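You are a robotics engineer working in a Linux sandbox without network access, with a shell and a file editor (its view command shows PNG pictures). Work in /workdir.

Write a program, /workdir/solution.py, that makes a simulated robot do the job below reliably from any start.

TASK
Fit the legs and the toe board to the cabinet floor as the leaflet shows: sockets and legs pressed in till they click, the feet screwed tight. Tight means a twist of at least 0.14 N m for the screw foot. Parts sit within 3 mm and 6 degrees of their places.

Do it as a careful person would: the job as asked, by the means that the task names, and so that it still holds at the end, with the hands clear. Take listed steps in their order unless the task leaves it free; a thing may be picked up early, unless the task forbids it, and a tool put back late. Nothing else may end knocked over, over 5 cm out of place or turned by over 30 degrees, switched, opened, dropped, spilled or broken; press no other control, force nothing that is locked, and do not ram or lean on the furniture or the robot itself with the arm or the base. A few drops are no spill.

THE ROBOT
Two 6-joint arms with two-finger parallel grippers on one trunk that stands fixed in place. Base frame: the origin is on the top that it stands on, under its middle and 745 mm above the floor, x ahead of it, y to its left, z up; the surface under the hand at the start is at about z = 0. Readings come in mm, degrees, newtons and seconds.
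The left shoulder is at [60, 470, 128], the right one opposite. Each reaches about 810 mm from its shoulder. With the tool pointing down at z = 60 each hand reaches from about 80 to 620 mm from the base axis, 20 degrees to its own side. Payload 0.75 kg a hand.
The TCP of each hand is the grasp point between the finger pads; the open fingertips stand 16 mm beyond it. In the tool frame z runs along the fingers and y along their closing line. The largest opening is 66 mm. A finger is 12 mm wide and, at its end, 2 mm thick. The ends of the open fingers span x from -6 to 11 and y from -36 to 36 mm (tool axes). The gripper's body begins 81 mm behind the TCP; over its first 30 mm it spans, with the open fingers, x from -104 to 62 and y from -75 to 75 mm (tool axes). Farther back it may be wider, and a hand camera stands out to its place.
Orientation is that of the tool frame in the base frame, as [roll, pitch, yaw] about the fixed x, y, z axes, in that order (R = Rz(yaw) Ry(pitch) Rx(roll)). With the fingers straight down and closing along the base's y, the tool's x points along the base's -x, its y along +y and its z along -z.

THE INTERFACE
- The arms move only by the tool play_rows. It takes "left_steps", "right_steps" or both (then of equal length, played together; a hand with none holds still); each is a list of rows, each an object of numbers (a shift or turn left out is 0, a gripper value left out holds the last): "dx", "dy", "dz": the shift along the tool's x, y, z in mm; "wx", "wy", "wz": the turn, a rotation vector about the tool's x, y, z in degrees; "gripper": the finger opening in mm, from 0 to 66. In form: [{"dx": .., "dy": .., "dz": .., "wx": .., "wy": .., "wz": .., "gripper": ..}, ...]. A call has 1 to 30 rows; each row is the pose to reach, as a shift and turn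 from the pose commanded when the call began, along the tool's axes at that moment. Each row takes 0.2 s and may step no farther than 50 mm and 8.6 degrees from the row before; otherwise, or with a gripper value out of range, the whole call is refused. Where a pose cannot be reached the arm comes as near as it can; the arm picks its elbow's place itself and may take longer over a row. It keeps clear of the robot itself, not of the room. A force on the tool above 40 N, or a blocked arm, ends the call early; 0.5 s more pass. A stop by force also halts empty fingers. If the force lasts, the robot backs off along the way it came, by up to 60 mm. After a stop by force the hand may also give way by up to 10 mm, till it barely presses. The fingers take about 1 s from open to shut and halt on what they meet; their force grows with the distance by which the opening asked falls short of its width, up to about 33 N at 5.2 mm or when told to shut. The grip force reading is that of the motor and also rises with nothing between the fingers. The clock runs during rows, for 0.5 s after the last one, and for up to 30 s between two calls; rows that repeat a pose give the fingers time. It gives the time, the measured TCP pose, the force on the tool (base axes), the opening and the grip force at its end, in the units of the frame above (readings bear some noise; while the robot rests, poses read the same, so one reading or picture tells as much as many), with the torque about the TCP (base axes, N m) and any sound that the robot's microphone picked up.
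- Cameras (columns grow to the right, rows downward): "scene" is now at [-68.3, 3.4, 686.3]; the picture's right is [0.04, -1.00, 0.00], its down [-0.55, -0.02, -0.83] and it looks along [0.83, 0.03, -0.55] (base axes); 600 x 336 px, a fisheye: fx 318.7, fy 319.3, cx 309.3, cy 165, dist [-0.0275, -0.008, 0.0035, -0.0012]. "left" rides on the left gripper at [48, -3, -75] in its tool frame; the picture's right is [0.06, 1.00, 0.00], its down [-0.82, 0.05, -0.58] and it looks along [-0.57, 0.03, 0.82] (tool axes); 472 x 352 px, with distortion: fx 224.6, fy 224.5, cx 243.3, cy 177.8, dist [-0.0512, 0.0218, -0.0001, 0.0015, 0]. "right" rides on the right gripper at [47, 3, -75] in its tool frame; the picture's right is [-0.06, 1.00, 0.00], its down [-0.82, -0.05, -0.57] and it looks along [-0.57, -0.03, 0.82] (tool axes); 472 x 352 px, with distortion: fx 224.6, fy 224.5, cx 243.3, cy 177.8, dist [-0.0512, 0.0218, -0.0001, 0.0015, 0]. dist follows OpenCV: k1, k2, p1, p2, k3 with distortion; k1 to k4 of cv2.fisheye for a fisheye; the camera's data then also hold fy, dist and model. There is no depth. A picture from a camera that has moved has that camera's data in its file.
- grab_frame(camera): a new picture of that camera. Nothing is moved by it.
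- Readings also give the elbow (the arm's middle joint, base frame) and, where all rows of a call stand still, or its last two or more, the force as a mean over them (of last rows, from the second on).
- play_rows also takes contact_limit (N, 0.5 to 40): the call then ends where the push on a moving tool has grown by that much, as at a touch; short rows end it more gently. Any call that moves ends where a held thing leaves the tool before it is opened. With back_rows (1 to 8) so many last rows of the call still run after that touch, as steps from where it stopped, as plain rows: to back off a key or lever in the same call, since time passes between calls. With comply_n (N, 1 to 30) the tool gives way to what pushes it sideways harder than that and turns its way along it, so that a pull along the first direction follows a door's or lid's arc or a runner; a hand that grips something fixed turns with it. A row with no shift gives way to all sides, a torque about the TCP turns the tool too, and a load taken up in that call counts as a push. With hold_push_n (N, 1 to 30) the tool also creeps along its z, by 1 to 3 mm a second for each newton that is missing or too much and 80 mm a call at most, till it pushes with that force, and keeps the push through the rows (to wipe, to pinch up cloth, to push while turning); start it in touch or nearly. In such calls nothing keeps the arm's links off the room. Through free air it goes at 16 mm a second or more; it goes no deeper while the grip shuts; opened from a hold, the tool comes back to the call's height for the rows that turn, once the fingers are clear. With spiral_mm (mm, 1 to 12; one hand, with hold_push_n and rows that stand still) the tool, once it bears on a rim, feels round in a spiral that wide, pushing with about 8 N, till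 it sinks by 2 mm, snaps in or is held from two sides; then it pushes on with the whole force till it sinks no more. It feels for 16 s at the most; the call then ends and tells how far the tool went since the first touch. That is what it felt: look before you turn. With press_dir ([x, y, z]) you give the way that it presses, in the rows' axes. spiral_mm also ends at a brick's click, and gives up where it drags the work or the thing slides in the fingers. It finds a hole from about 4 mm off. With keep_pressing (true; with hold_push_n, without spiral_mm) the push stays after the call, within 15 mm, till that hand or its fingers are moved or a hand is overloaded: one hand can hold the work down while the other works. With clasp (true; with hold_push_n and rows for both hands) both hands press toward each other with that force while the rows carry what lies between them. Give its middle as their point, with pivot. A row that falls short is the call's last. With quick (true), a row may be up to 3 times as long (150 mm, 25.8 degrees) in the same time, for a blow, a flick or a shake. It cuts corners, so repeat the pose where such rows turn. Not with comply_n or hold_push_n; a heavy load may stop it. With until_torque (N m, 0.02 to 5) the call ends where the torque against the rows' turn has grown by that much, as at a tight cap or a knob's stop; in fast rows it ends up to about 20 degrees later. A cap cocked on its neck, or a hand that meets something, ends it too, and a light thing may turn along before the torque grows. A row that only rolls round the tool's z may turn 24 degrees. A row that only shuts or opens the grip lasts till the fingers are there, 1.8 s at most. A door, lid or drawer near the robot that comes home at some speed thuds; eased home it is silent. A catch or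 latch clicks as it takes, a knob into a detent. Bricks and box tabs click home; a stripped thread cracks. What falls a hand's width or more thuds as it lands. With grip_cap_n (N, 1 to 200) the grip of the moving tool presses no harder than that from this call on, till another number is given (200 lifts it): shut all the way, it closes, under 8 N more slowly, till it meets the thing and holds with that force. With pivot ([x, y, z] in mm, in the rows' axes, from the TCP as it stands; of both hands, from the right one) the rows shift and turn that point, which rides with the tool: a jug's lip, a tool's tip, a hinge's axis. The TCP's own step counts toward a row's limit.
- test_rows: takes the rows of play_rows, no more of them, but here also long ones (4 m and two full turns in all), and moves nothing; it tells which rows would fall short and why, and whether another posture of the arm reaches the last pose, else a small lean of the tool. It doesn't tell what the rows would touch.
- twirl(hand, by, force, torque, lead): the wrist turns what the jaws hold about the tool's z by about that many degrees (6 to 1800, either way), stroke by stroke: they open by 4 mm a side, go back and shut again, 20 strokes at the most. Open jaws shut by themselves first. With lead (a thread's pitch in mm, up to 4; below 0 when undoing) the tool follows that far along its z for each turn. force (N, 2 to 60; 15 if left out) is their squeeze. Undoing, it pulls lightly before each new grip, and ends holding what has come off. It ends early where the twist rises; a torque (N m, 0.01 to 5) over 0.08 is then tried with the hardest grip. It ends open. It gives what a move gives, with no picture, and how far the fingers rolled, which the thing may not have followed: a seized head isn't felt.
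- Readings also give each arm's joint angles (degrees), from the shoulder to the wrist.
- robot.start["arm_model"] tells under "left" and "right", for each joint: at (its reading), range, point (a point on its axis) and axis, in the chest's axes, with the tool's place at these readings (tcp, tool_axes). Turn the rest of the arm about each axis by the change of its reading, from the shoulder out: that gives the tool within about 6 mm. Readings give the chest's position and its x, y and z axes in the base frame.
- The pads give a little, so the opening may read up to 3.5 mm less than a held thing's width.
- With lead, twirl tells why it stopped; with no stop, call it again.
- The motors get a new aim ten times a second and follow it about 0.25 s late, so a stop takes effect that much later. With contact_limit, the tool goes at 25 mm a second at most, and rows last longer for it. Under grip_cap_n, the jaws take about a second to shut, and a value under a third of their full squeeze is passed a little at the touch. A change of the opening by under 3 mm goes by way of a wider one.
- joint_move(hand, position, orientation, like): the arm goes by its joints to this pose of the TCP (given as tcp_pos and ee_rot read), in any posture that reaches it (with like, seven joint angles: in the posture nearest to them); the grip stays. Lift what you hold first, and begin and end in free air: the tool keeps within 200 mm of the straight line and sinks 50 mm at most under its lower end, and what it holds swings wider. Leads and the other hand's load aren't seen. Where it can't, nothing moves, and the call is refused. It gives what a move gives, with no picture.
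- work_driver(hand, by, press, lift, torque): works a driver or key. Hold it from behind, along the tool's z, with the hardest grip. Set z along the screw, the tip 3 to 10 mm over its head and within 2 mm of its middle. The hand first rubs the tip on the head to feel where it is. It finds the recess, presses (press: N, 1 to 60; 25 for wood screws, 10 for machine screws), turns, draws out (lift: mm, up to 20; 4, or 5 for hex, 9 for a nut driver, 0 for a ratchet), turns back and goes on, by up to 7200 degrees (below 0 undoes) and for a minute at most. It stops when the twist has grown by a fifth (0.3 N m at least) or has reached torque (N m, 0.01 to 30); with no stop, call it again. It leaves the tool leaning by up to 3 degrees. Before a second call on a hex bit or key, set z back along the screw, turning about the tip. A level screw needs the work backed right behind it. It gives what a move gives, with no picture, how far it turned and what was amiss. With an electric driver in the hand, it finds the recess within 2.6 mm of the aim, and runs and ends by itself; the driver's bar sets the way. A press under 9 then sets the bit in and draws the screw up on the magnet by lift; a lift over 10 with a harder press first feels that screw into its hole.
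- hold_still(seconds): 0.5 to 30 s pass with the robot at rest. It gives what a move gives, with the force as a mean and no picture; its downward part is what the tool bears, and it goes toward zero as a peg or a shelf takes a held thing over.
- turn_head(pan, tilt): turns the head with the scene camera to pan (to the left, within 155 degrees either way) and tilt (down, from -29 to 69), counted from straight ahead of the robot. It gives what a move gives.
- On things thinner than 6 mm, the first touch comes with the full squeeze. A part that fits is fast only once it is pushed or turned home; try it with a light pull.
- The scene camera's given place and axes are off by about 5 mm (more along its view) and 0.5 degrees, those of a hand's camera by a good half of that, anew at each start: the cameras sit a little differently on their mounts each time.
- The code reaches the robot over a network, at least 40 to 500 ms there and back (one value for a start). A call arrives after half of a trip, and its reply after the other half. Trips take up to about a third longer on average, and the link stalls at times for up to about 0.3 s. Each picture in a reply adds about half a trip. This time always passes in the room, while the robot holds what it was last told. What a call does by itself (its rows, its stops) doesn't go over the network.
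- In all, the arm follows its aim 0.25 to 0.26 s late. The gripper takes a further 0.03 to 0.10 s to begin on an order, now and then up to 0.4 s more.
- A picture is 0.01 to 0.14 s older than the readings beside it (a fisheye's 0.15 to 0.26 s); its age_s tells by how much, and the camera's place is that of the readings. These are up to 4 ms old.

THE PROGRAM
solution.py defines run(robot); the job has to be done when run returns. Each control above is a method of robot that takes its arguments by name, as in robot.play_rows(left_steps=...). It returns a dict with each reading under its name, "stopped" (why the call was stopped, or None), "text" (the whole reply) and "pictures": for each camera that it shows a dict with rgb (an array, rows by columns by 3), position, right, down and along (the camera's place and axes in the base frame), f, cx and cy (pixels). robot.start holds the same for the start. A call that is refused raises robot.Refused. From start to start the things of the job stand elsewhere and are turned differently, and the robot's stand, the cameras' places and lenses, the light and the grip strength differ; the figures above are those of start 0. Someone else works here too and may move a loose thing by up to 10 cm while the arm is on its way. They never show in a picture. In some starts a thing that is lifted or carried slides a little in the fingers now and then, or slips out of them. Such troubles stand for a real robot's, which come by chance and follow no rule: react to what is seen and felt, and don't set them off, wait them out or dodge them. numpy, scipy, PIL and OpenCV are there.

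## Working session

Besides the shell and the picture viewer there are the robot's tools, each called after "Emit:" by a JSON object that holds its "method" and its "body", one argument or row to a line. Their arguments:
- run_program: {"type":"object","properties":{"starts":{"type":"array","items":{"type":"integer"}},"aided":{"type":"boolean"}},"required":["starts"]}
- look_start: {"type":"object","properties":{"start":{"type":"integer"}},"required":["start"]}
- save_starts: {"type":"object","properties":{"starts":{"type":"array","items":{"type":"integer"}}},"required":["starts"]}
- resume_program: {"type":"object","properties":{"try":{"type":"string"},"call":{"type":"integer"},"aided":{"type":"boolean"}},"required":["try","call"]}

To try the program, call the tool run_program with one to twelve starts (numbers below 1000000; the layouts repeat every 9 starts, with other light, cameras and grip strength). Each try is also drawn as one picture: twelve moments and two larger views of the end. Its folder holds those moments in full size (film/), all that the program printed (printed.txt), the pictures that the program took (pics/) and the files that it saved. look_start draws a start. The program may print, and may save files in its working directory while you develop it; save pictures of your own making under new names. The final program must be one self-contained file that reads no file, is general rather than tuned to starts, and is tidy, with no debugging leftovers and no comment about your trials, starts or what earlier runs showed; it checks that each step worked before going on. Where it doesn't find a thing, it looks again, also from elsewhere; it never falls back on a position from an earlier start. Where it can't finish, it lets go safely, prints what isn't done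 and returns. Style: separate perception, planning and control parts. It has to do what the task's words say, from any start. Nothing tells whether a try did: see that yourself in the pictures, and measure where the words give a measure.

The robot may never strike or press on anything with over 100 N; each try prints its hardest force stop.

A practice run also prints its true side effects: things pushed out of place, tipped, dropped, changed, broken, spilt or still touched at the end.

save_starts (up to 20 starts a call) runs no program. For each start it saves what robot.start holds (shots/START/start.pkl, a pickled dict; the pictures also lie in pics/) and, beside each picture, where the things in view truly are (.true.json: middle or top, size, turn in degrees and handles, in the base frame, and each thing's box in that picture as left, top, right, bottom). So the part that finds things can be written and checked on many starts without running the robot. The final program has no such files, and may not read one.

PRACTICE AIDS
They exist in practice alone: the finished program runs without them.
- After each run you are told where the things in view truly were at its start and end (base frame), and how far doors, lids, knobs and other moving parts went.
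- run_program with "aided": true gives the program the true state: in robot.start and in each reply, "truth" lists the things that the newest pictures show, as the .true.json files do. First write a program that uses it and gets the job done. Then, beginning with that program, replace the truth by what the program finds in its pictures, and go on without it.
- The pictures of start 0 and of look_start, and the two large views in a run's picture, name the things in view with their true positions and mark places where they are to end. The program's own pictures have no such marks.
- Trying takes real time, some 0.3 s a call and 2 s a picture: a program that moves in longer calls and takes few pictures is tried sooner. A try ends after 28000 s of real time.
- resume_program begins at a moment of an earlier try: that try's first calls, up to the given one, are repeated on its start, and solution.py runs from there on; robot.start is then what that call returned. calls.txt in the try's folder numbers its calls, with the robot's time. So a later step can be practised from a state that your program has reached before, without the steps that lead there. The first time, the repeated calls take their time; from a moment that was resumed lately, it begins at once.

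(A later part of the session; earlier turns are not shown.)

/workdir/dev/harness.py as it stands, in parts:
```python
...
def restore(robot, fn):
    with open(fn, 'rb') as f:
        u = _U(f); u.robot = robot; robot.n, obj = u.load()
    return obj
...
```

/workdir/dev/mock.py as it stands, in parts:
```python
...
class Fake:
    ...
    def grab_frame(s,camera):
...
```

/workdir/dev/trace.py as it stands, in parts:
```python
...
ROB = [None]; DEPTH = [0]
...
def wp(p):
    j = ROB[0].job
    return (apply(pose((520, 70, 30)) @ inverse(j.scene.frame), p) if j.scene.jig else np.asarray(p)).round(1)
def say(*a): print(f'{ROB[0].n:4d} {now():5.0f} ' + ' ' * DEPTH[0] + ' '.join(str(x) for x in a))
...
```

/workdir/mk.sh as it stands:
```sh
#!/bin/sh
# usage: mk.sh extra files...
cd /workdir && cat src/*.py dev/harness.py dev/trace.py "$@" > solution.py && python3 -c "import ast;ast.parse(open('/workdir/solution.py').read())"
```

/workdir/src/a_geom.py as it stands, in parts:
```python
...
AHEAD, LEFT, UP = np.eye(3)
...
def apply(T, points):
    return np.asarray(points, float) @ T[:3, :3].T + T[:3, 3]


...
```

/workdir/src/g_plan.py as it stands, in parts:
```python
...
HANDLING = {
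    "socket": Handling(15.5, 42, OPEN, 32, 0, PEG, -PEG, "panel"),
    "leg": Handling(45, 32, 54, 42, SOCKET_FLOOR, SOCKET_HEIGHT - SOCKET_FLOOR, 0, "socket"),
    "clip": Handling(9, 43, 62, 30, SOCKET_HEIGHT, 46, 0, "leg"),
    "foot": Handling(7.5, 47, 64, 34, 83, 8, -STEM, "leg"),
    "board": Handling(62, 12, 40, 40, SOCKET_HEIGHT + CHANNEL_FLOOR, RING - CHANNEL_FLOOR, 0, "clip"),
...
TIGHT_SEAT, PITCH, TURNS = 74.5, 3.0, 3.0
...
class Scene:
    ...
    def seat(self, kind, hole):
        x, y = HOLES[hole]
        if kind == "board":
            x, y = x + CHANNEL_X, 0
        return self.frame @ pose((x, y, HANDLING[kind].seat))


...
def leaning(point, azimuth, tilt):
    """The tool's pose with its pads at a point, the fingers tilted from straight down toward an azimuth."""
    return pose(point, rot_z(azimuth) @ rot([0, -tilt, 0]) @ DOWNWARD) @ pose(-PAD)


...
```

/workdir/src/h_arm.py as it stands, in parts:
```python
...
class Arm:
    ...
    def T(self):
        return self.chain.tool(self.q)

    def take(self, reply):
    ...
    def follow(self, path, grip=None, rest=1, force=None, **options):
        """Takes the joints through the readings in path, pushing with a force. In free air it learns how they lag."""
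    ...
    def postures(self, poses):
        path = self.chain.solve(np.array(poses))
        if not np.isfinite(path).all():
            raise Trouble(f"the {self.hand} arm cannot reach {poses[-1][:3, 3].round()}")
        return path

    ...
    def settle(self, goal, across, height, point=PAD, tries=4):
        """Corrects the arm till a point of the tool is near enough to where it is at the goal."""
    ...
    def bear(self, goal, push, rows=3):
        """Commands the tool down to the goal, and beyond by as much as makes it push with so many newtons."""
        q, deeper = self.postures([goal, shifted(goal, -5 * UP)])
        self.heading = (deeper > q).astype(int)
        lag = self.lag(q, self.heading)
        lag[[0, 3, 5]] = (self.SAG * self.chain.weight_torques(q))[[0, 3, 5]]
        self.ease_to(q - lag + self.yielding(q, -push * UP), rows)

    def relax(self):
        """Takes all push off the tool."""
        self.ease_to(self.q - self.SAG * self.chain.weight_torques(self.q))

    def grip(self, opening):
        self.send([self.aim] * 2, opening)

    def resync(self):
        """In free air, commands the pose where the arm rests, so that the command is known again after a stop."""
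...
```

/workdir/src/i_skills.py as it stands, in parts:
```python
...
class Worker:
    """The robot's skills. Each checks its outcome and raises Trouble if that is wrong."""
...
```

```bash
cd /workdir && for s in 1 5; do echo "== $s"; grep -vE "stroke>|sweep>|settle" runs/014_start$s/printed.txt | cut -c1-200 | sed -n 12,75p; done
```

```text
== 1
  27    50  look> r [ 0.5 -0.2 -0.7 -0.1 -0.  -0.1] sup 0.97/247 
  27    50 calibrate> [ 0.01  0.71  2.3   0.13  0.19 -0.16]
  27    50 install ==== socket 0
  27    50  pick right socket [ 550.6 -234.9   25. ] lean [0. 0.] tilt 24 daz 4
  29    56   look> r [ 0.3  0.1  0.5  0.1 -0.  -0. ] sup 0.82/259 socket [ 550.2 -234.9   24.9] lean [-0.  0.] sup 0.74/114 est-true [ 0.2  0.1 -0.6] true [550.0, -235.0, 33.0] y90.0 t0
  32    60   clasp> w 40.7 miss [ 0.4  0.7 -0.3]
  33    62  put_down [460.  35.  41.] tilt 24 daz -2
  35    66   look> r [ 0.2 -0.2 -0.2 -0.  -0.   0. ] sup 0.91/423 socket [458.9  37.   54. ] lean [-0.2 -0.6] sup 0.69/101 est-true [-0.2 -0.  -0.5] true [459.0, 37.0, 62.0] y110.0 t0
  37    69   bear> 1.0 miss [-0.5  1.1  0.4] z 40.4 F [3.5 4.2 5.7] w 40.7 []
  41    74   look> r [-0.2  0.  -0.  -0.   0.   0. ] sup 0.94/452 socket [460.1  36.6  40.9] lean [ 0. -0.] sup 0.78/113 est-true [ 0.1 -0.4 -0.6] true [460.0, 37.0, 49.0] y110.0 t0
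  42    80  pick left socket [460.1  36.6  40.9] lean [ 0. -0.] tilt 12 daz -14
  44    85   look> l [-0.   0.4  0.7  0.1 -0.1 -0. ] sup 0.91/480 socket [460.   36.7  40.9] lean [-0. -0.] sup 0.78/102 est-true [-0.  -0.3 -0.6] true [460.0, 37.0, 49.0] y110.0 t0
  47    90   clasp> w 40.3 miss [-0.2  0.7 -2.3]
  48    92  put_in [475. 175.  30.] tilt 12 daz -16
  50    94   look> l [0.2 0.  0.  0.  0.  0. ] sup 0.93/464 socket [476.5 174.9  54.1] lean [-0.3  0.3] sup 0.69/89 est-true [ 0.4 -0.  -0.4] true [476.0, 175.0, 62.0] y120.0 t0
  53    98   bear> 2 miss [-0.2 -0.4  2.7] z 37.8 F [-0.9  1.1  8.6] w 40.0 []
  54   100   bear> 3 miss [-0.1 -0.9  4.9] z 34.9 F [-1.4  1.1 12.4] w 40.0 []
  55   101   bear> 8 miss [-0.2 -1.9  4.1] z 34.1 F [-3.1  2.4 14.5] w 40.0 []
  56   103   bear> 14 miss [-0.3 -2.5  0.1] z 30.1 F [ 4.3 -4.3 17.7] w 40.0 ['snap']
  57   104   bear> 20 miss [-0.6 -2.8 -1. ] z 29.0 F [-1.4 -0.2 20. ] w 40.0 ['snap']
  61   109   look> l [ 0.3 -0.1 -0.1 -0.   0.  -0. ] sup 0.93/507 socket [475.  175.   30.1] lean [-0.2 -0.1] sup 0.74/108 est-true [-0.   0.  -0.4] true [475.0, 175.0, 38.0] y118.0 t0
  61   109 install> ok
  61   109 install ==== leg 0
  61   109  pick left leg [481.9 280.   12. ] lean [ 0. -0.] tilt 6 daz -17
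  63   113   look> l [-0.1 -0.1  0.3  0.   0.   0. ] sup 0.80/544 leg [481.8 279.8  11.8] lean [ 0. -0.] sup 0.54/169 est-true [ 0.8 -0.2 -0.2] true [481.0, 280.0, 46.0] y90.0 t0
  66   117   clasp> w 31.1 miss [-0.7  0.2 -1.3]
  67   119  put_in [475. 175.  34.] tilt 6 daz 14
  69   122   look> l [-0.   0.1  0.1  0.   0.  -0. ] sup 0.84/438 leg [474.2 174.   69.2] lean [ 0.2 -0.3] sup 0.62/166 est-true [ 0.3 -0.2 -1.8] true [474.0, 174.0, 105.0] y109.0 t0 | socket [475.  1
  73   127   bear> 2 miss [ 0.   0.3 -1.8] z 48.2 F [ 2.4 -1.8  2.7] w 31.1 []
  74   129   bear> 3 miss [ 0.2 -0.  -1.3] z 32.7 F [ 2.7 -1.7  6. ] w 31.1 ['snap']
  75   130   bear> 8 miss [ 0.6 -0.1 -1.4] z 32.6 F [ 2.5 -1.7 12.6] w 31.1 ['snap']
  79   135   look> l [ 0.1  0.1 -0.2  0.  -0.   0. ] sup 0.89/467 leg [474.2 175.3  34.2] lean [ 0.4 -0.1] sup 0.69/147 est-true [-0.6  0.2  0.2] true [475.0, 175.0, 68.0] y110.0 t0
  79   135 install> ok
  79   135 install ==== clip 0
  80   144  pick right clip [ 456.5 -150.7   38. ] lean [0. 0.] yaw -0.4 tilt 30 daz -19
  82   148   look> r [ 0.2 -0.   0.2 -0.  -0.  -0. ] sup 0.85/425 clip [ 455.3 -149.9   38.3] lean [-0. -0.] yaw -0.1 sup 0.89/170 est-true [0.3 0.1 0.3] true [439.0, -150.0, 31.0] y90.0 t0
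  85   152   clasp> w 41.1 miss [-0.  -0.1 -0.1]
  86   154  put_down [450.  70.  56.] tilt 30 daz -4
  88   157   look> r [ 0.4 -0.1  0.1  0.  -0.  -0. ] sup 0.70/599 clip [450.   71.2  70.2] lean [-2.  -0.8] yaw 29.6 sup 0.49/279 est-true [ 1.3  0.4 -0.4] true [435.0, 63.0, 63.0] y120.0 t0
  90   160   bear> 1.0 miss [-0.7  0.9 -1.1] z 53.9 F [-0.8 -1.   4.3] w 41.1 []
  94   165   look> r [-0.3 -0.  -0.  -0.   0.   0. ] sup 0.72/615 clip [456.5  75.   39.1] lean [20.7 12.6] yaw 31.5 sup 0.56/210 est-true [ 0.6 -0.1 -0.5] true [441.0, 66.0, 40.0] y122.0 t25
  95   171  pick left clip [456.5  75.   39.1] lean [20.7 12.6] yaw 31.5 tilt 4 daz 65
  97   176   look> l [ 0.  -0.1 -0.1  0.  -0.1 -0. ] sup 0.79/603 clip [456.1  75.2  39.2] lean [20.8 12.4] yaw 31.1 sup 0.45/232 est-true [ 0.2  0.2 -0.4] true [441.0, 66.0, 40.0] y122.0 t25
 100   181   clasp> w 41.1 miss [ 0.1 -0.9 -0.5]
 101   183  put_in [475. 175.  56.] tilt 24 daz 24
 103   186   look> l [-0.  -0.2  0.1 -0.   0.  -0. ] sup 0.65/402 clip [474.5 174.5 113.3] lean [-2.2 -0. ] yaw -0.8 sup 0.54/272 est-true [ 0.8  0.7 -0.3] true [458.0, 174.0, 106.0] y89.0 t0 | leg [4
 106   190   bear> 2 miss [ 0.3  0.3 -2.4] z 93.6 F [-0.4  1.   3.9] w 41.1 []
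 107   192   bear> 1.0 miss [-0.1  0.5 -0.3] z 82.3 F [ 2.6 -1.   3.5] w 41.1 []
 108   193   bear> 1.0 miss [ 0.1  0.9 -1.3] z 68.1 F [ 0.8 -0.2  3.7] w 41.1 []
 109   195   bear> 1.0 miss [0.6 0.6 0.6] z 56.6 F [ 1.5 -0.9  5.8] w 41.1 []
 113   199   look> l [-0.3 -0.1 -0.2 -0.   0.   0. ] sup 0.78/448 clip [475.2 174.9  56.6] lean [-0.9  0.2] yaw 0.2 sup 0.79/126 est-true [0.3 0.8 0.3] true [459.0, 174.0, 49.0] y90.0 t0
 113   199 install> ok
 113   199 install ==== foot 0
 113   199  pick left foot [480.8 357.5  34. ] lean [0. 0.] tilt 18 daz 34
 115   204   look> l [ 0.   0.2  0.2  0.  -0.   0. ] sup 0.87/217 foot [481.1 358.1  34. ] lean [-0. -0.] sup 0.90/117 est-true [ 0.1  0.1 -0.4] true [481.0, 358.0, 32.0] y90.0 t0
 118   209   clasp> w 45.1 miss [ 0.1  0.6 -0.5]
 119   210  put_in [475. 175. 113.] tilt 18 daz -16
 121   215   look> l [ 0.1  0.  -0.1  0.  -0.1  0. ] sup 0.89/748 foot [475.4 174.1 134.1] lean [-0.1  0.3] sup 0.83/94 est-true [ 0.5  0.  -0.3] true [475.0, 174.0, 132.0] y20.0 t0 | leg [474.2 175.4
 123   218   bear> 2 miss [-0.1 -0.1 -1.9] z 113.1 F [-4.2  1.8  1.6] w 45.1 []
 124   220   bear> 1.0 miss [-0.  -0.1 -0. ] z 113.0 F [ 1.7 -1.3  8.2] w 45.1 []
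 128   224   look> l [-0.  -0.2 -0.1 -0.   0.  -0. ] sup 0.91/687 foot [474.7 174.9 113.4] lean [-0.1 -0.1] sup 0.91/116 est-true [ 0.7 -0.1 -0. ] true [474.0, 175.0, 111.0] y20.0 t0
 128   224 install> ok
 128   224 screw 0
 131   233  look> l [ 0.1 -0.3  0.   0.  -0.1  0. ] sup 0.91/596 foot [474.8 175.  113.7] lean [-0.2 -0.1] sup 0.85/125 est-true [0.8 0.  0.3] true [474.0, 175.0, 111.0] y20.0 t0
== 5
  33    57  look> r [ 0.3  0.2 -0.1 -0.  -0.   0. ] sup 0.97/255 
  33    57 calibrate> [ 0.43 -1.32  1.79 -0.06 -0.05  0.14]
  33    57 install ==== socket 0
  33    57  pick right socket [ 550.6 -149.3   25. ] lean [ 0. -0.] tilt 30 daz 6
  35    62   look> r [ 0.2 -0.   0.2  0.  -0.  -0. ] sup 0.78/319 socket [ 550.1 -149.8   25. ] lean [-0.  0.] sup 0.74/115 est-true [ 0.1  0.2 -0.5] true [550.0, -150.0, 33.0] y90.0 t0
  38    67   clasp> w 40.3 miss [-0.3  0.9 -0.5]
  39    68  put_down [450.  70.  41.] tilt 30 daz -5
  41    72   look> r [ 0.2 -0.  -0.2 -0.1 -0.   0. ] sup 0.94/372 socket [449.1  69.6  51.2] lean [-0.9 -1.6] sup 0.78/98 est-true [-0.   0.4 -0.4] true [449.0, 69.0, 59.0] y95.0 t2
  43    75   bear> 1.0 miss [ 0.9 -0.4  0.8] z 40.8 F [-3.1 -3.7  4.3] w 39.7 []
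  47    79   look> r [-0.1 -0.1 -0.   0.   0.   0. ] sup 0.90/441 socket [451.4  70.8  41. ] lean [-0.  0.] sup 0.74/114 est-true [ 0.4 -0.2 -0.5] true [451.0, 71.0, 49.0] y95.0 t0
  48    86  pick left socket [451.4  70.8  41. ] lean [-0.  0.] tilt 0 daz -14
  50    91   look> l [-1.8  1.4 -0.2 -0.1  0.1  0.2] sup 0.90/476 socket [451.4  70.9  41.1] lean [-0.  0.] sup 0.75/109 est-true [ 0.4 -0.1 -0.4] true [451.0, 71.0, 49.0] y95.0 t0
  54    97   clasp> w 40.6 miss [ 1.  -0.3 -2. ]
  55    99  put_in [475. 175.  30.] tilt 0 daz -14
  57   101   look> l [-0.1  0.1 -0.1 -0.   0.  -0. ] sup 0.93/409 socket [474.4 175.8  53.9] lean [0.2 1. ] sup 0.71/92 est-true [ 0.4 -0.1  0.4] true [474.0, 176.0, 61.0] y105.0 t1
  59   104   bear> 2 miss [ 0.1 -0.3  0.6] z 35.6 F [ 2.5 -2.6  9.1] w 40.6 []
  60   106   bear> 3 miss [ 0.  -0.5  5. ] z 35.0 F [-3.2  1.1 11.8] w 40.6 []
  61   107   bear> 8 miss [ 0.3 -1.6  3.2] z 33.2 F [-5.5  3.3 14.4] w 40.6 []
  62   109   bear> 14 miss [ 0.1 -2.1 -0.7] z 29.2 F [ 5.2 -3.7 16.6] w 40.6 ['snap']
  63   110   bear> 20 miss [ 0.  -2.3 -2.4] z 27.6 F [ 2.8 -2.  19.5] w 40.6 ['snap']
  67   115   look> l [-0.1 -0.1 -0.2 -0.   0.   0. ] sup 0.92/451 socket [475.2 175.2  30.3] lean [-0.   0.1] sup 0.73/109 est-true [0.2 0.2 0.8] true [475.0, 175.0, 37.0] y106.0 t0
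  67   115 install> ok
  67   115 install ==== socket 1
  68   120  pick right socket [ 550.3 -234.6   25. ] lean [0. 0.] tilt 12 daz 3
  70   124   look> r [-0.2 -0.3 -0.4  0.   0.  -0. ] sup 0.85/260 socket [ 550.1 -235.    25.1] lean [0. 0.] sup 0.74/104 est-true [ 0.1 -0.  -0.4] true [550.0, -235.0, 33.0] y90.0 t0
  73   128   clasp> w 40.9 miss [ 0.1 -0.6 -2.4]
  74   130  put_in [475. -35.  30.] tilt 12 daz 3
  76   133   look> r [ 0.1  0.1  0.3  0.   0.  -0. ] sup 0.93/433 socket [474.3 -32.4  57.3] lean [-0.5 -0.6] sup 0.70/89 est-true [ 0.2 -0.5 -0.2] true [474.0, -32.0, 65.0] y110.0 t1
  78   136   bear> 2 miss [ 0.4 -0.4  1.3] z 36.3 F [-11.  -10.4   4.6] w 40.9 []
  79   138   bear> 3 miss [1.1 0.7 4.8] z 34.8 F [ 3.3  5.  13.5] w 40.9 []
  80   139   bear> 8 miss [2.5 1.9 4.1] z 34.1 F [ 8.1  7.7 16.5] w 40.9 []
  81   141   bear> 14 miss [ 2.2  1.2 -1.3] z 28.7 F [-0.7 -0.3 14.5] w 40.9 ['snap']
  82   142   bear> 20 miss [ 2.   0.6 -2.2] z 27.8 F [ 1.7  1.7 19. ] w 40.9 ['snap']
  86   147   look> r [-0.2  0.1  0.2 -0.   0.   0. ] sup 0.93/462 socket [475.  -35.2  30. ] lean [0.1 0. ] sup 0.73/104 est-true [ 0.  -0.2 -0.5] true [475.0, -35.0, 38.0] y110.0 t0
  86   147 install> ok
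  86   147 install ==== leg 1
  87   153  pick left leg [636.3 280.2  12. ] lean [0. 0.] tilt 30 daz 8
  89   157   look> l [ 0.2  1.2  1.2  0.2 -0.1 -0. ] sup 0.72/264 leg [636.9 280.1  11.9] lean [-0.  0.] sup 0.57/155 est-true [-0.1  0.1 -0.1] true [637.0, 280.0, 46.0] y90.0 t0
  92   161   clasp> w 31.0 miss [ 0.1  0.7 -1. ]
  93   163  put_in [475. -35.  34.] tilt 30 daz 11
  94   167  !! put_in Trouble the left arm stopped in row 15 (left hand): the held thing left the tool; the commanded pose is now the measured one
         ~^^^^^^^^^^^^
  File "solution.py", line 1610, in put_in
    self.start_in(arm, target, hosts)
    ~~~~~~~~~~~~~^^^^^^^^^^^^^^^^^^^^
  File "solution.py", line 1571, in start_in
    self.go(arm, shifted(target, (handling.entry + HOVER) * UP) @ inverse(arm.hold))
    ~~~~~~~^^^^^^^^^^^^^^^^^^^^^^^^^^^^^^^^^^^^^^^^^^^^^^^^^^^^^^^^^^^^^^^^^^^^^^^^^
  File "solution.py", line 1408, in go
    arm.follow([*path[:-1], *last], opening, rest=2)
    ~~~~~~~~~~^^^^^^^^^^^^^^^^^^^^^^^^^^^^^^^^^^^^^^
  File "solution.py", line 1292, in follow
    self.send(aims[1:] + aims[-1:] * rest, grip, **options)
    ~~~~~~~~~^^^^^^^^^^^^^^^^^^^^^^^^^^^^^^^^^^^^^^^^^^^^^^
  File "solution.py", line 1276, in send
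    raise Trouble(f"the {self.hand} arm {self.stopped}")
<run_path>.Trouble: the left arm stopped in row 15 (left hand): the held thing left the tool; the commanded pose is now the measured one

cpu 10 time 166.7 calls 94
```

```bash
cd /workdir && cat >> dev/trace.py <<'EOF'
def resume_job(robot, fn, call=None):
    ROB[0] = robot; job = robot.job = restore(robot, '/workdir/runs/' + fn)
    if call is not None:
        robot.n = call
        for arm in job.worker.arms.values():
            arm.take(robot.start); arm.aim = arm.q.copy(); arm.in_step = False
    robot.truth = robot.start.get('truth'); robot.t = robot.start.get('time_s', 0)
    return job
def stack(arm, centre):
    r = ROB[0]; r.grab_frame(camera=arm.hand)
    d = {t['name'].split()[-1][:3]: t for t in r.truth if np.hypot(*(np.array(t['centre']) - wp(centre))[:2]) < 25}
    y = lambda k: d[k]['yaw'] if k in d else float('nan')
    return f"leg {y('leg'):.0f} foot-leg {(y('foo') - y('leg') + 180) % 360 - 180:.0f} leg-soc {(y('leg') - y('soc') + 180) % 360 - 180:.0f} clip {y('cli'):.0f} foot {d.get('foo', {}).get('centre')}"
EOF
cat > dev/x8.py <<'EOF'


def main(robot):
    job = resume_job(robot, '014_start1/state_128.pkl', 157)
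    w = job.worker; arm = w.arms['left']; seat = job.scene.seat('foot', 0); h = HANDLING['foot']
    centre = apply(seat, (TIGHT_SEAT - h.seat + h.pinch) * UP)
    arm.resync()
    az = math.radians(14); sweep = Worker.sweep
    def step(a, b, push, tag):
        shares = np.linspace(0, 1, 3)[1:]
        arm.follow(arm.postures([leaning(centre, a + (b - a) * s, 0) for s in shares]), rest=0, force=-push * UP)
        M = arm.moment + np.cross(arm.T[:3, 3] - centre, arm.force) / 1000
        say(tag, push, f"Mz {arm.moment[2]:.2f} axis {M[2]:.3f} Fz {arm.force[2]:.1f} lag6 {math.degrees(arm.aim[5] - arm.q[5]):.2f}", stack(arm, centre), arm.sounds)
    for i in range(3):
        step(az, az - 0.14, 0, 'free'); az -= 0.14
    for i in range(3):
        step(az, az + 0.14, 0, 'free back'); az += 0.14
    for push, sign, n in ((0, -1, 4), (5, -1, 4), (10, -1, 4), (15, -1, 4), (20, -1, 4), (28, -1, 5), (0, -1, 3), (28, 1, 8)):
        arm.settle(leaning(centre, az, 0), 1.5, 2.5, tries=3)
        arm.grip(0)
        if push: arm.bear(leaning(centre, az, 0), push)
        d = 0.14 if sign < 0 else 0.07
        for i in range(n):
            step(az, az + sign * d, push, 'turn'); az += sign * d
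        arm.relax(); arm.grip(h.opening)
EOF
./mk.sh dev/x8.py; sed -n 150,160p runs/014_start1/calls.txt | cut -c1-150
```

```text
150 294.3 s play_rows
151 294.4 s grab_frame
152 301.2 s play_rows
153 304.4 s play_rows
154 305.9 s play_rows
155 309.8 s play_rows
156 311.1 s play_rows
157 311.2 s grab_frame
158 312.8 s play_rows
159 314.2 s play_rows
160 315.7 s play_rows
```

Emit:
{"method": "resume_program", "body": {
  "try": "014_start1",
  "call": 157,
  "aided": true
}}

```text
start 1: the program ran to its end; ended at 414 s after 116 calls; force stops 0; side effects: none; picture: runs/015_start1/film.png
truly, at the start (base frame, mm): toe clip middle [439.0, -150.0, 31.0], turned 90.0 degrees; toe clip middle [439.0, -235.0, 31.0], turned 90.0 degrees; short toe board middle [520.0, 435.0, 52.0], turned 180.0 degrees; leg socket middle [635.0, -150.0, 33.0], turned 90.0 degrees; cabinet leg middle [637.0, 280.0, 46.0], turned 90.0 degrees; screw foot middle [637.0, 358.0, 32.0], turned 90.0 degrees; leg socket middle [550.0, -150.0, 33.0], turned 90.0 degrees; cabinet leg middle [559.0, 280.0, 46.0], turned 90.0 degrees; screw foot middle [559.0, 358.0, 32.0], turned 90.0 degrees; leg socket middle [635.0, -235.0, 33.0], turned 90.0 degrees; cabinet leg middle [481.0, 280.0, 46.0], turned 90.0 degrees; screw foot middle [481.0, 358.0, 32.0], turned 90.0 degrees; leg socket middle [550.0, -235.0, 33.0], turned 90.0 degrees; cabinet leg middle [403.0, 280.0, 46.0], turned 90.0 degrees; screw foot middle [403.0, 358.0, 32.0], turned 90.0 degrees; legs leaflet middle [176.0, 58.0, 133.0], turned 93.0 degrees
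truly, at the end (base frame, mm): toe clip middle [470.0, 190.0, 49.0], turned 18.0 degrees; toe clip middle [439.0, -235.0, 31.0], turned 90.0 degrees; short toe board middle [520.0, 435.0, 52.0], turned 180.0 degrees; leg socket middle [635.0, -150.0, 33.0], turned 90.0 degrees; screw foot middle [637.0, 358.0, 32.0], turned 90.0 degrees; leg socket middle [550.0, -150.0, 33.0], turned 90.0 degrees; cabinet leg middle [559.0, 280.0, 46.0], turned 90.0 degrees; screw foot middle [559.0, 358.0, 32.0], turned 90.0 degrees; leg socket middle [635.0, -235.0, 33.0], turned 90.0 degrees; cabinet leg middle [474.0, 176.0, 68.0], turned -107.0 degrees; screw foot middle [474.0, 176.0, 102.0], turned -179.0 degrees; leg socket middle [474.0, 176.0, 37.0], turned -99.0 degrees; cabinet leg middle [403.0, 280.0, 46.0], turned 90.0 degrees; screw foot middle [403.0, 358.0, 32.0], turned 90.0 degrees; cabinet floor panel middle [519.0, 71.0, 21.0], turned 90.0 degrees; legs jig board middle [520.0, 70.0, 21.0], turned 90.0 degrees
lip 40 foot [475.0, 175.0, 102.0] []
 228   374 turn 20 Mz 0.16 axis 0.208 Fz 15.8 lag6 -1.63 leg -60 foot-leg -84 leg-soc -9 clip 41 foot [475.0, 175.0, 102.0] []
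 230   377 settle> [-0.9 -0.2 -1. ]
 232   380 bear> 28 miss [-0.1  0.5 -1.2] z 0.0 F [-0.2 -0.3 30.3] w 44.8 []
 234   381 turn 28 Mz 0.32 axis 0.350 Fz 21.9 lag6 -2.21 leg -61 foot-leg -90 leg-soc -8 clip 41 foot [475.0, 176.0, 102.0] []
 236   382 turn 28 Mz 0.31 axis 0.328 Fz 20.4 lag6 -2.25 leg -69 foot-leg -90 leg-soc -8 clip 41 foot [475.0, 176.0, 102.0] []
 238   384 turn 28 Mz 0.27 axis 0.283 Fz 21.2 lag6 -2.11 leg -77 foot-leg -91 leg-soc -8 clip 40 foot [475.0, 175.0, 102.0] []
 240   385 turn 28 Mz 0.30 axis 0.317 Fz 20.7 lag6 -1.78 leg -86 foot-leg -90 leg-soc -9 clip 40 foot [475.0, 176.0, 102.0] []
 242   386 turn 28 Mz 0.30 axis 0.321 Fz 21.3 lag6 -1.96 leg -93 foot-leg -91 leg-soc -8 clip 40 foot [475.0, 176.0, 102.0] []
 244   390 settle> [-0.6  0.7 -0.5]
 247   393 turn 0 Mz 0.20 axis 0.206 Fz 6.7 lag6 -0.99 leg -103 foot-leg -90 leg-soc -9 clip 34 foot [475.0, 175.0, 102.0] []
 249   394 turn 0 Mz 0.14 axis 0.154 Fz -0.4 lag6 -0.98 leg -111 foot-leg -90 leg-soc -9 clip 26 foot [475.0, 175.0, 102.0] []
 251   395 turn 0 Mz 0.07 axis 0.076 Fz -6.7 lag6 -0.88 leg -119 foot-leg -90 leg-soc -9 clip 18 foot [474.0, 175.0, 102.0] []
 253   398 settle> [-0.3  0.2  0.2]
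 255   401 bear> 28 miss [ 0.2 -0.2 -0.8] z 0.0 F [ 2.3 -1.4 29. ] w 44.8 []
 257   402 turn 28 Mz -0.31 axis -0.315 Fz 22.7 lag6 1.88 leg -118 foot-leg -89 leg-soc -8 clip 18 foot [474.0, 176.0, 102.0] []
 259   404 turn 28 Mz -0.28 axis -0.279 Fz 18.5 lag6 1.74 leg -117 foot-leg -86 leg-soc -8 clip 18 foot [474.0, 176.0, 102.0] []
 261   405 turn 28 Mz -0.24 axis -0.236 Fz 19.6 lag6 1.83 leg -114 foot-leg -85 leg-soc -8 clip 18 foot [474.0, 176.0, 102.0] []
 263   406 turn 28 Mz -0.28 axis -0.275 Fz 18.6 lag6 1.97 leg -111 foot-leg -84 leg-soc -9 clip 18 foot [474.0, 176.0, 102.0] []
 265   408 turn 28 Mz -0.29 axis -0.298 Fz 23.4 lag6 1.98 leg -109 foot-leg -82 leg-soc -9 clip 18 foot [474.0, 176.0, 102.0] []
 267   409 turn 28 Mz -0.25 axis -0.242 Fz 18.9 lag6 1.59 leg -108 foot-leg -79 leg-soc -8 clip 18 foot [474.0, 176.0, 102.0] []
 269   410 turn 28 Mz -0.21 axis -0.217 Fz 15.6 lag6 1.45 leg -107 foot-leg -76 leg-soc -8 clip 18 foot [474.0, 176.0, 102.0] []
 271   411 turn 28 Mz -0.19 axis -0.202 Fz 22.6 lag6 1.28 leg -107 foot-leg -72 leg-soc -8 clip 18 foot [474.0, 176.0, 102.0] []
cpu 2 time 414.4 calls 273
```

```bash
cd /workdir && cut -c1-170 runs/015_start1/printed.txt
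```

```text
 158   312 resync> True
 160   313 free 0 Mz -0.02 axis 0.009 Fz -3.0 lag6 -0.24 leg 86 foot-leg -71 leg-soc -8 clip 89 foot [475.0, 175.0, 102.0] []
 162   315 free 0 Mz 0.01 axis 0.009 Fz 0.2 lag6 -0.30 leg 86 foot-leg -71 leg-soc -8 clip 89 foot [475.0, 175.0, 102.0] []
 164   316 free 0 Mz 0.02 axis 0.041 Fz -3.8 lag6 -0.33 leg 86 foot-leg -71 leg-soc -8 clip 89 foot [475.0, 175.0, 102.0] []
 166   317 free back 0 Mz -0.01 axis -0.054 Fz 2.4 lag6 0.08 leg 86 foot-leg -71 leg-soc -8 clip 89 foot [475.0, 175.0, 102.0] []
 168   319 free back 0 Mz -0.02 axis -0.056 Fz -0.3 lag6 0.37 leg 86 foot-leg -71 leg-soc -8 clip 89 foot [475.0, 175.0, 102.0] []
 170   320 free back 0 Mz 0.00 axis -0.031 Fz 0.6 lag6 0.28 leg 86 foot-leg -71 leg-soc -8 clip 89 foot [475.0, 175.0, 102.0] []
 170   320 settle> [ 0.6 -0.7 -0.6]
 173   323 turn 0 Mz 0.13 axis 0.157 Fz 1.1 lag6 -1.00 leg 79 foot-leg -71 leg-soc -8 clip 85 foot [476.0, 174.0, 102.0] []
 175   324 turn 0 Mz 0.12 axis 0.132 Fz -0.7 lag6 -0.99 leg 72 foot-leg -72 leg-soc -9 clip 78 foot [476.0, 174.0, 102.0] []
 177   326 turn 0 Mz 0.18 axis 0.182 Fz 1.0 lag6 -1.11 leg 64 foot-leg -72 leg-soc -9 clip 71 foot [475.0, 174.0, 102.0] []
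 179   327 turn 0 Mz 0.13 axis 0.128 Fz -7.5 lag6 -0.80 leg 56 foot-leg -72 leg-soc -8 clip 63 foot [475.0, 174.0, 102.0] []
 181   330 settle> [ 0.9 -1.1  0.3]
 183   333 bear> 5 miss [ 1.3 -1.   2.2] z 0.0 F [-2.4  2.4 10.8] w 44.8 []
 185   334 turn 5 Mz 0.19 axis 0.191 Fz 7.9 lag6 -1.42 leg 53 foot-leg -77 leg-soc -8 clip 60 foot [476.0, 174.0, 102.0] []
 187   336 turn 5 Mz 0.20 axis 0.196 Fz 12.2 lag6 -1.64 leg 48 foot-leg -79 leg-soc -9 clip 56 foot [476.0, 174.0, 102.0] []
 189   337 turn 5 Mz 0.25 axis 0.249 Fz 13.7 lag6 -1.77 leg 41 foot-leg -81 leg-soc -8 clip 51 foot [476.0, 174.0, 102.0] []
 191   338 turn 5 Mz 0.21 axis 0.208 Fz 12.1 lag6 -1.52 leg 34 foot-leg -82 leg-soc -8 clip 45 foot [476.0, 175.0, 102.0] []
 194   343 settle> [ 0.9 -0.2 -1.4]
 196   346 bear> 10 miss [ 0.6  0.2 -1.5] z 0.0 F [-4.9  4.4 10.1] w 44.8 []
 198   347 turn 10 Mz 0.25 axis 0.255 Fz 14.7 lag6 -1.68 leg 25 foot-leg -81 leg-soc -9 clip 45 foot [476.0, 175.0, 102.0] []
 200   348 turn 10 Mz 0.18 axis 0.187 Fz 3.4 lag6 -1.30 leg 17 foot-leg -81 leg-soc -9 clip 45 foot [475.0, 176.0, 102.0] []
 202   350 turn 10 Mz 0.11 axis 0.117 Fz 0.7 lag6 -0.87 leg 9 foot-leg -81 leg-soc -8 clip 44 foot [475.0, 176.0, 102.0] []
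 204   351 turn 10 Mz 0.14 axis 0.148 Fz 3.1 lag6 -1.02 leg 1 foot-leg -81 leg-soc -8 clip 44 foot [475.0, 176.0, 102.0] []
 206   354 settle> [ 1.3  0.1 -1.1]
 208   357 bear> 15 miss [ 0.2  0.4 -1.6] z 0.0 F [ 3.3 -2.3 19.4] w 44.8 []
 210   358 turn 15 Mz 0.18 axis 0.209 Fz 11.5 lag6 -1.59 leg -6 foot-leg -82 leg-soc -8 clip 44 foot [475.0, 176.0, 102.0] []
 212   360 turn 15 Mz 0.16 axis 0.179 Fz 8.5 lag6 -1.27 leg -15 foot-leg -81 leg-soc -9 clip 44 foot [476.0, 176.0, 102.0] []
 214   361 turn 15 Mz 0.19 axis 0.229 Fz 9.5 lag6 -1.35 leg -23 foot-leg -81 leg-soc -9 clip 44 foot [475.0, 176.0, 102.0] []
 216   362 turn 15 Mz 0.21 axis 0.215 Fz 6.4 lag6 -1.68 leg -30 foot-leg -82 leg-soc -8 clip 44 foot [476.0, 176.0, 102.0] []
 218   365 settle> [ 0.1  0.1 -1.1]
 220   369 bear> 20 miss [-0.2 -0.8 -1.7] z 0.0 F [-5.9  5.3 18.6] w 44.8 []
 222   370 turn 20 Mz 0.22 axis 0.258 Fz 15.4 lag6 -1.61 leg -36 foot-leg -84 leg-soc -9 clip 42 foot [476.0, 175.0, 102.0] []
 224   371 turn 20 Mz 0.20 axis 0.230 Fz 12.8 lag6 -1.66 leg -44 foot-leg -84 leg-soc -9 clip 41 foot [475.0, 175.0, 102.0] []
 226   373 turn 20 Mz 0.25 axis 0.299 Fz 14.4 lag6 -1.50 leg -52 foot-leg -84 leg-soc -8 clip 40 foot [475.0, 175.0, 102.0] []
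 228   374 turn 20 Mz 0.16 axis 0.208 Fz 15.8 lag6 -1.63 leg -60 foot-leg -84 leg-soc -9 clip 41 foot [475.0, 175.0, 102.0] []
 230   377 settle> [-0.9 -0.2 -1. ]
 232   380 bear> 28 miss [-0.1  0.5 -1.2] z 0.0 F [-0.2 -0.3 30.3] w 44.8 []
 234   381 turn 28 Mz 0.32 axis 0.350 Fz 21.9 lag6 -2.21 leg -61 foot-leg -90 leg-soc -8 clip 41 foot [475.0, 176.0, 102.0] []
 236   382 turn 28 Mz 0.31 axis 0.328 Fz 20.4 lag6 -2.25 leg -69 foot-leg -90 leg-soc -8 clip 41 foot [475.0, 176.0, 102.0] []
 238   384 turn 28 Mz 0.27 axis 0.283 Fz 21.2 lag6 -2.11 leg -77 foot-leg -91 leg-soc -8 clip 40 foot [475.0, 175.0, 102.0] []
 240   385 turn 28 Mz 0.30 axis 0.317 Fz 20.7 lag6 -1.78 leg -86 foot-leg -90 leg-soc -9 clip 40 foot [475.0, 176.0, 102.0] []
 242   386 turn 28 Mz 0.30 axis 0.321 Fz 21.3 lag6 -1.96 leg -93 foot-leg -91 leg-soc -8 clip 40 foot [475.0, 176.0, 102.0] []
 244   390 settle> [-0.6  0.7 -0.5]
 247   393 turn 0 Mz 0.20 axis 0.206 Fz 6.7 lag6 -0.99 leg -103 foot-leg -90 leg-soc -9 clip 34 foot [475.0, 175.0, 102.0] []
 249   394 turn 0 Mz 0.14 axis 0.154 Fz -0.4 lag6 -0.98 leg -111 foot-leg -90 leg-soc -9 clip 26 foot [475.0, 175.0, 102.0] []
 251   395 turn 0 Mz 0.07 axis 0.076 Fz -6.7 lag6 -0.88 leg -119 foot-leg -90 leg-soc -9 clip 18 foot [474.0, 175.0, 102.0] []
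 253   398 settle> [-0.3  0.2  0.2]
 255   401 bear> 28 miss [ 0.2 -0.2 -0.8] z 0.0 F [ 2.3 -1.4 29. ] w 44.8 []
 257   402 turn 28 Mz -0.31 axis -0.315 Fz 22.7 lag6 1.88 leg -118 foot-leg -89 leg-soc -8 clip 18 foot [474.0, 176.0, 102.0] []
 259   404 turn 28 Mz -0.28 axis -0.279 Fz 18.5 lag6 1.74 leg -117 foot-leg -86 leg-soc -8 clip 18 foot [474.0, 176.0, 102.0] []
 261   405 turn 28 Mz -0.24 axis -0.236 Fz 19.6 lag6 1.83 leg -114 foot-leg -85 leg-soc -8 clip 18 foot [474.0, 176.0, 102.0] []
 263   406 turn 28 Mz -0.28 axis -0.275 Fz 18.6 lag6 1.97 leg -111 foot-leg -84 leg-soc -9 clip 18 foot [474.0, 176.0, 102.0] []
 265   408 turn 28 Mz -0.29 axis -0.298 Fz 23.4 lag6 1.98 leg -109 foot-leg -82 leg-soc -9 clip 18 foot [474.0, 176.0, 102.0] []
 267   409 turn 28 Mz -0.25 axis -0.242 Fz 18.9 lag6 1.59 leg -108 foot-leg -79 leg-soc -8 clip 18 foot [474.0, 176.0, 102.0] []
 269   410 turn 28 Mz -0.21 axis -0.217 Fz 15.6 lag6 1.45 leg -107 foot-leg -76 leg-soc -8 clip 18 foot [474.0, 176.0, 102.0] []
 271   411 turn 28 Mz -0.19 axis -0.202 Fz 22.6 lag6 1.28 leg -107 foot-leg -72 leg-soc -8 clip 18 foot [474.0, 176.0, 102.0] []
cpu 2 time 414.4 calls 273
```

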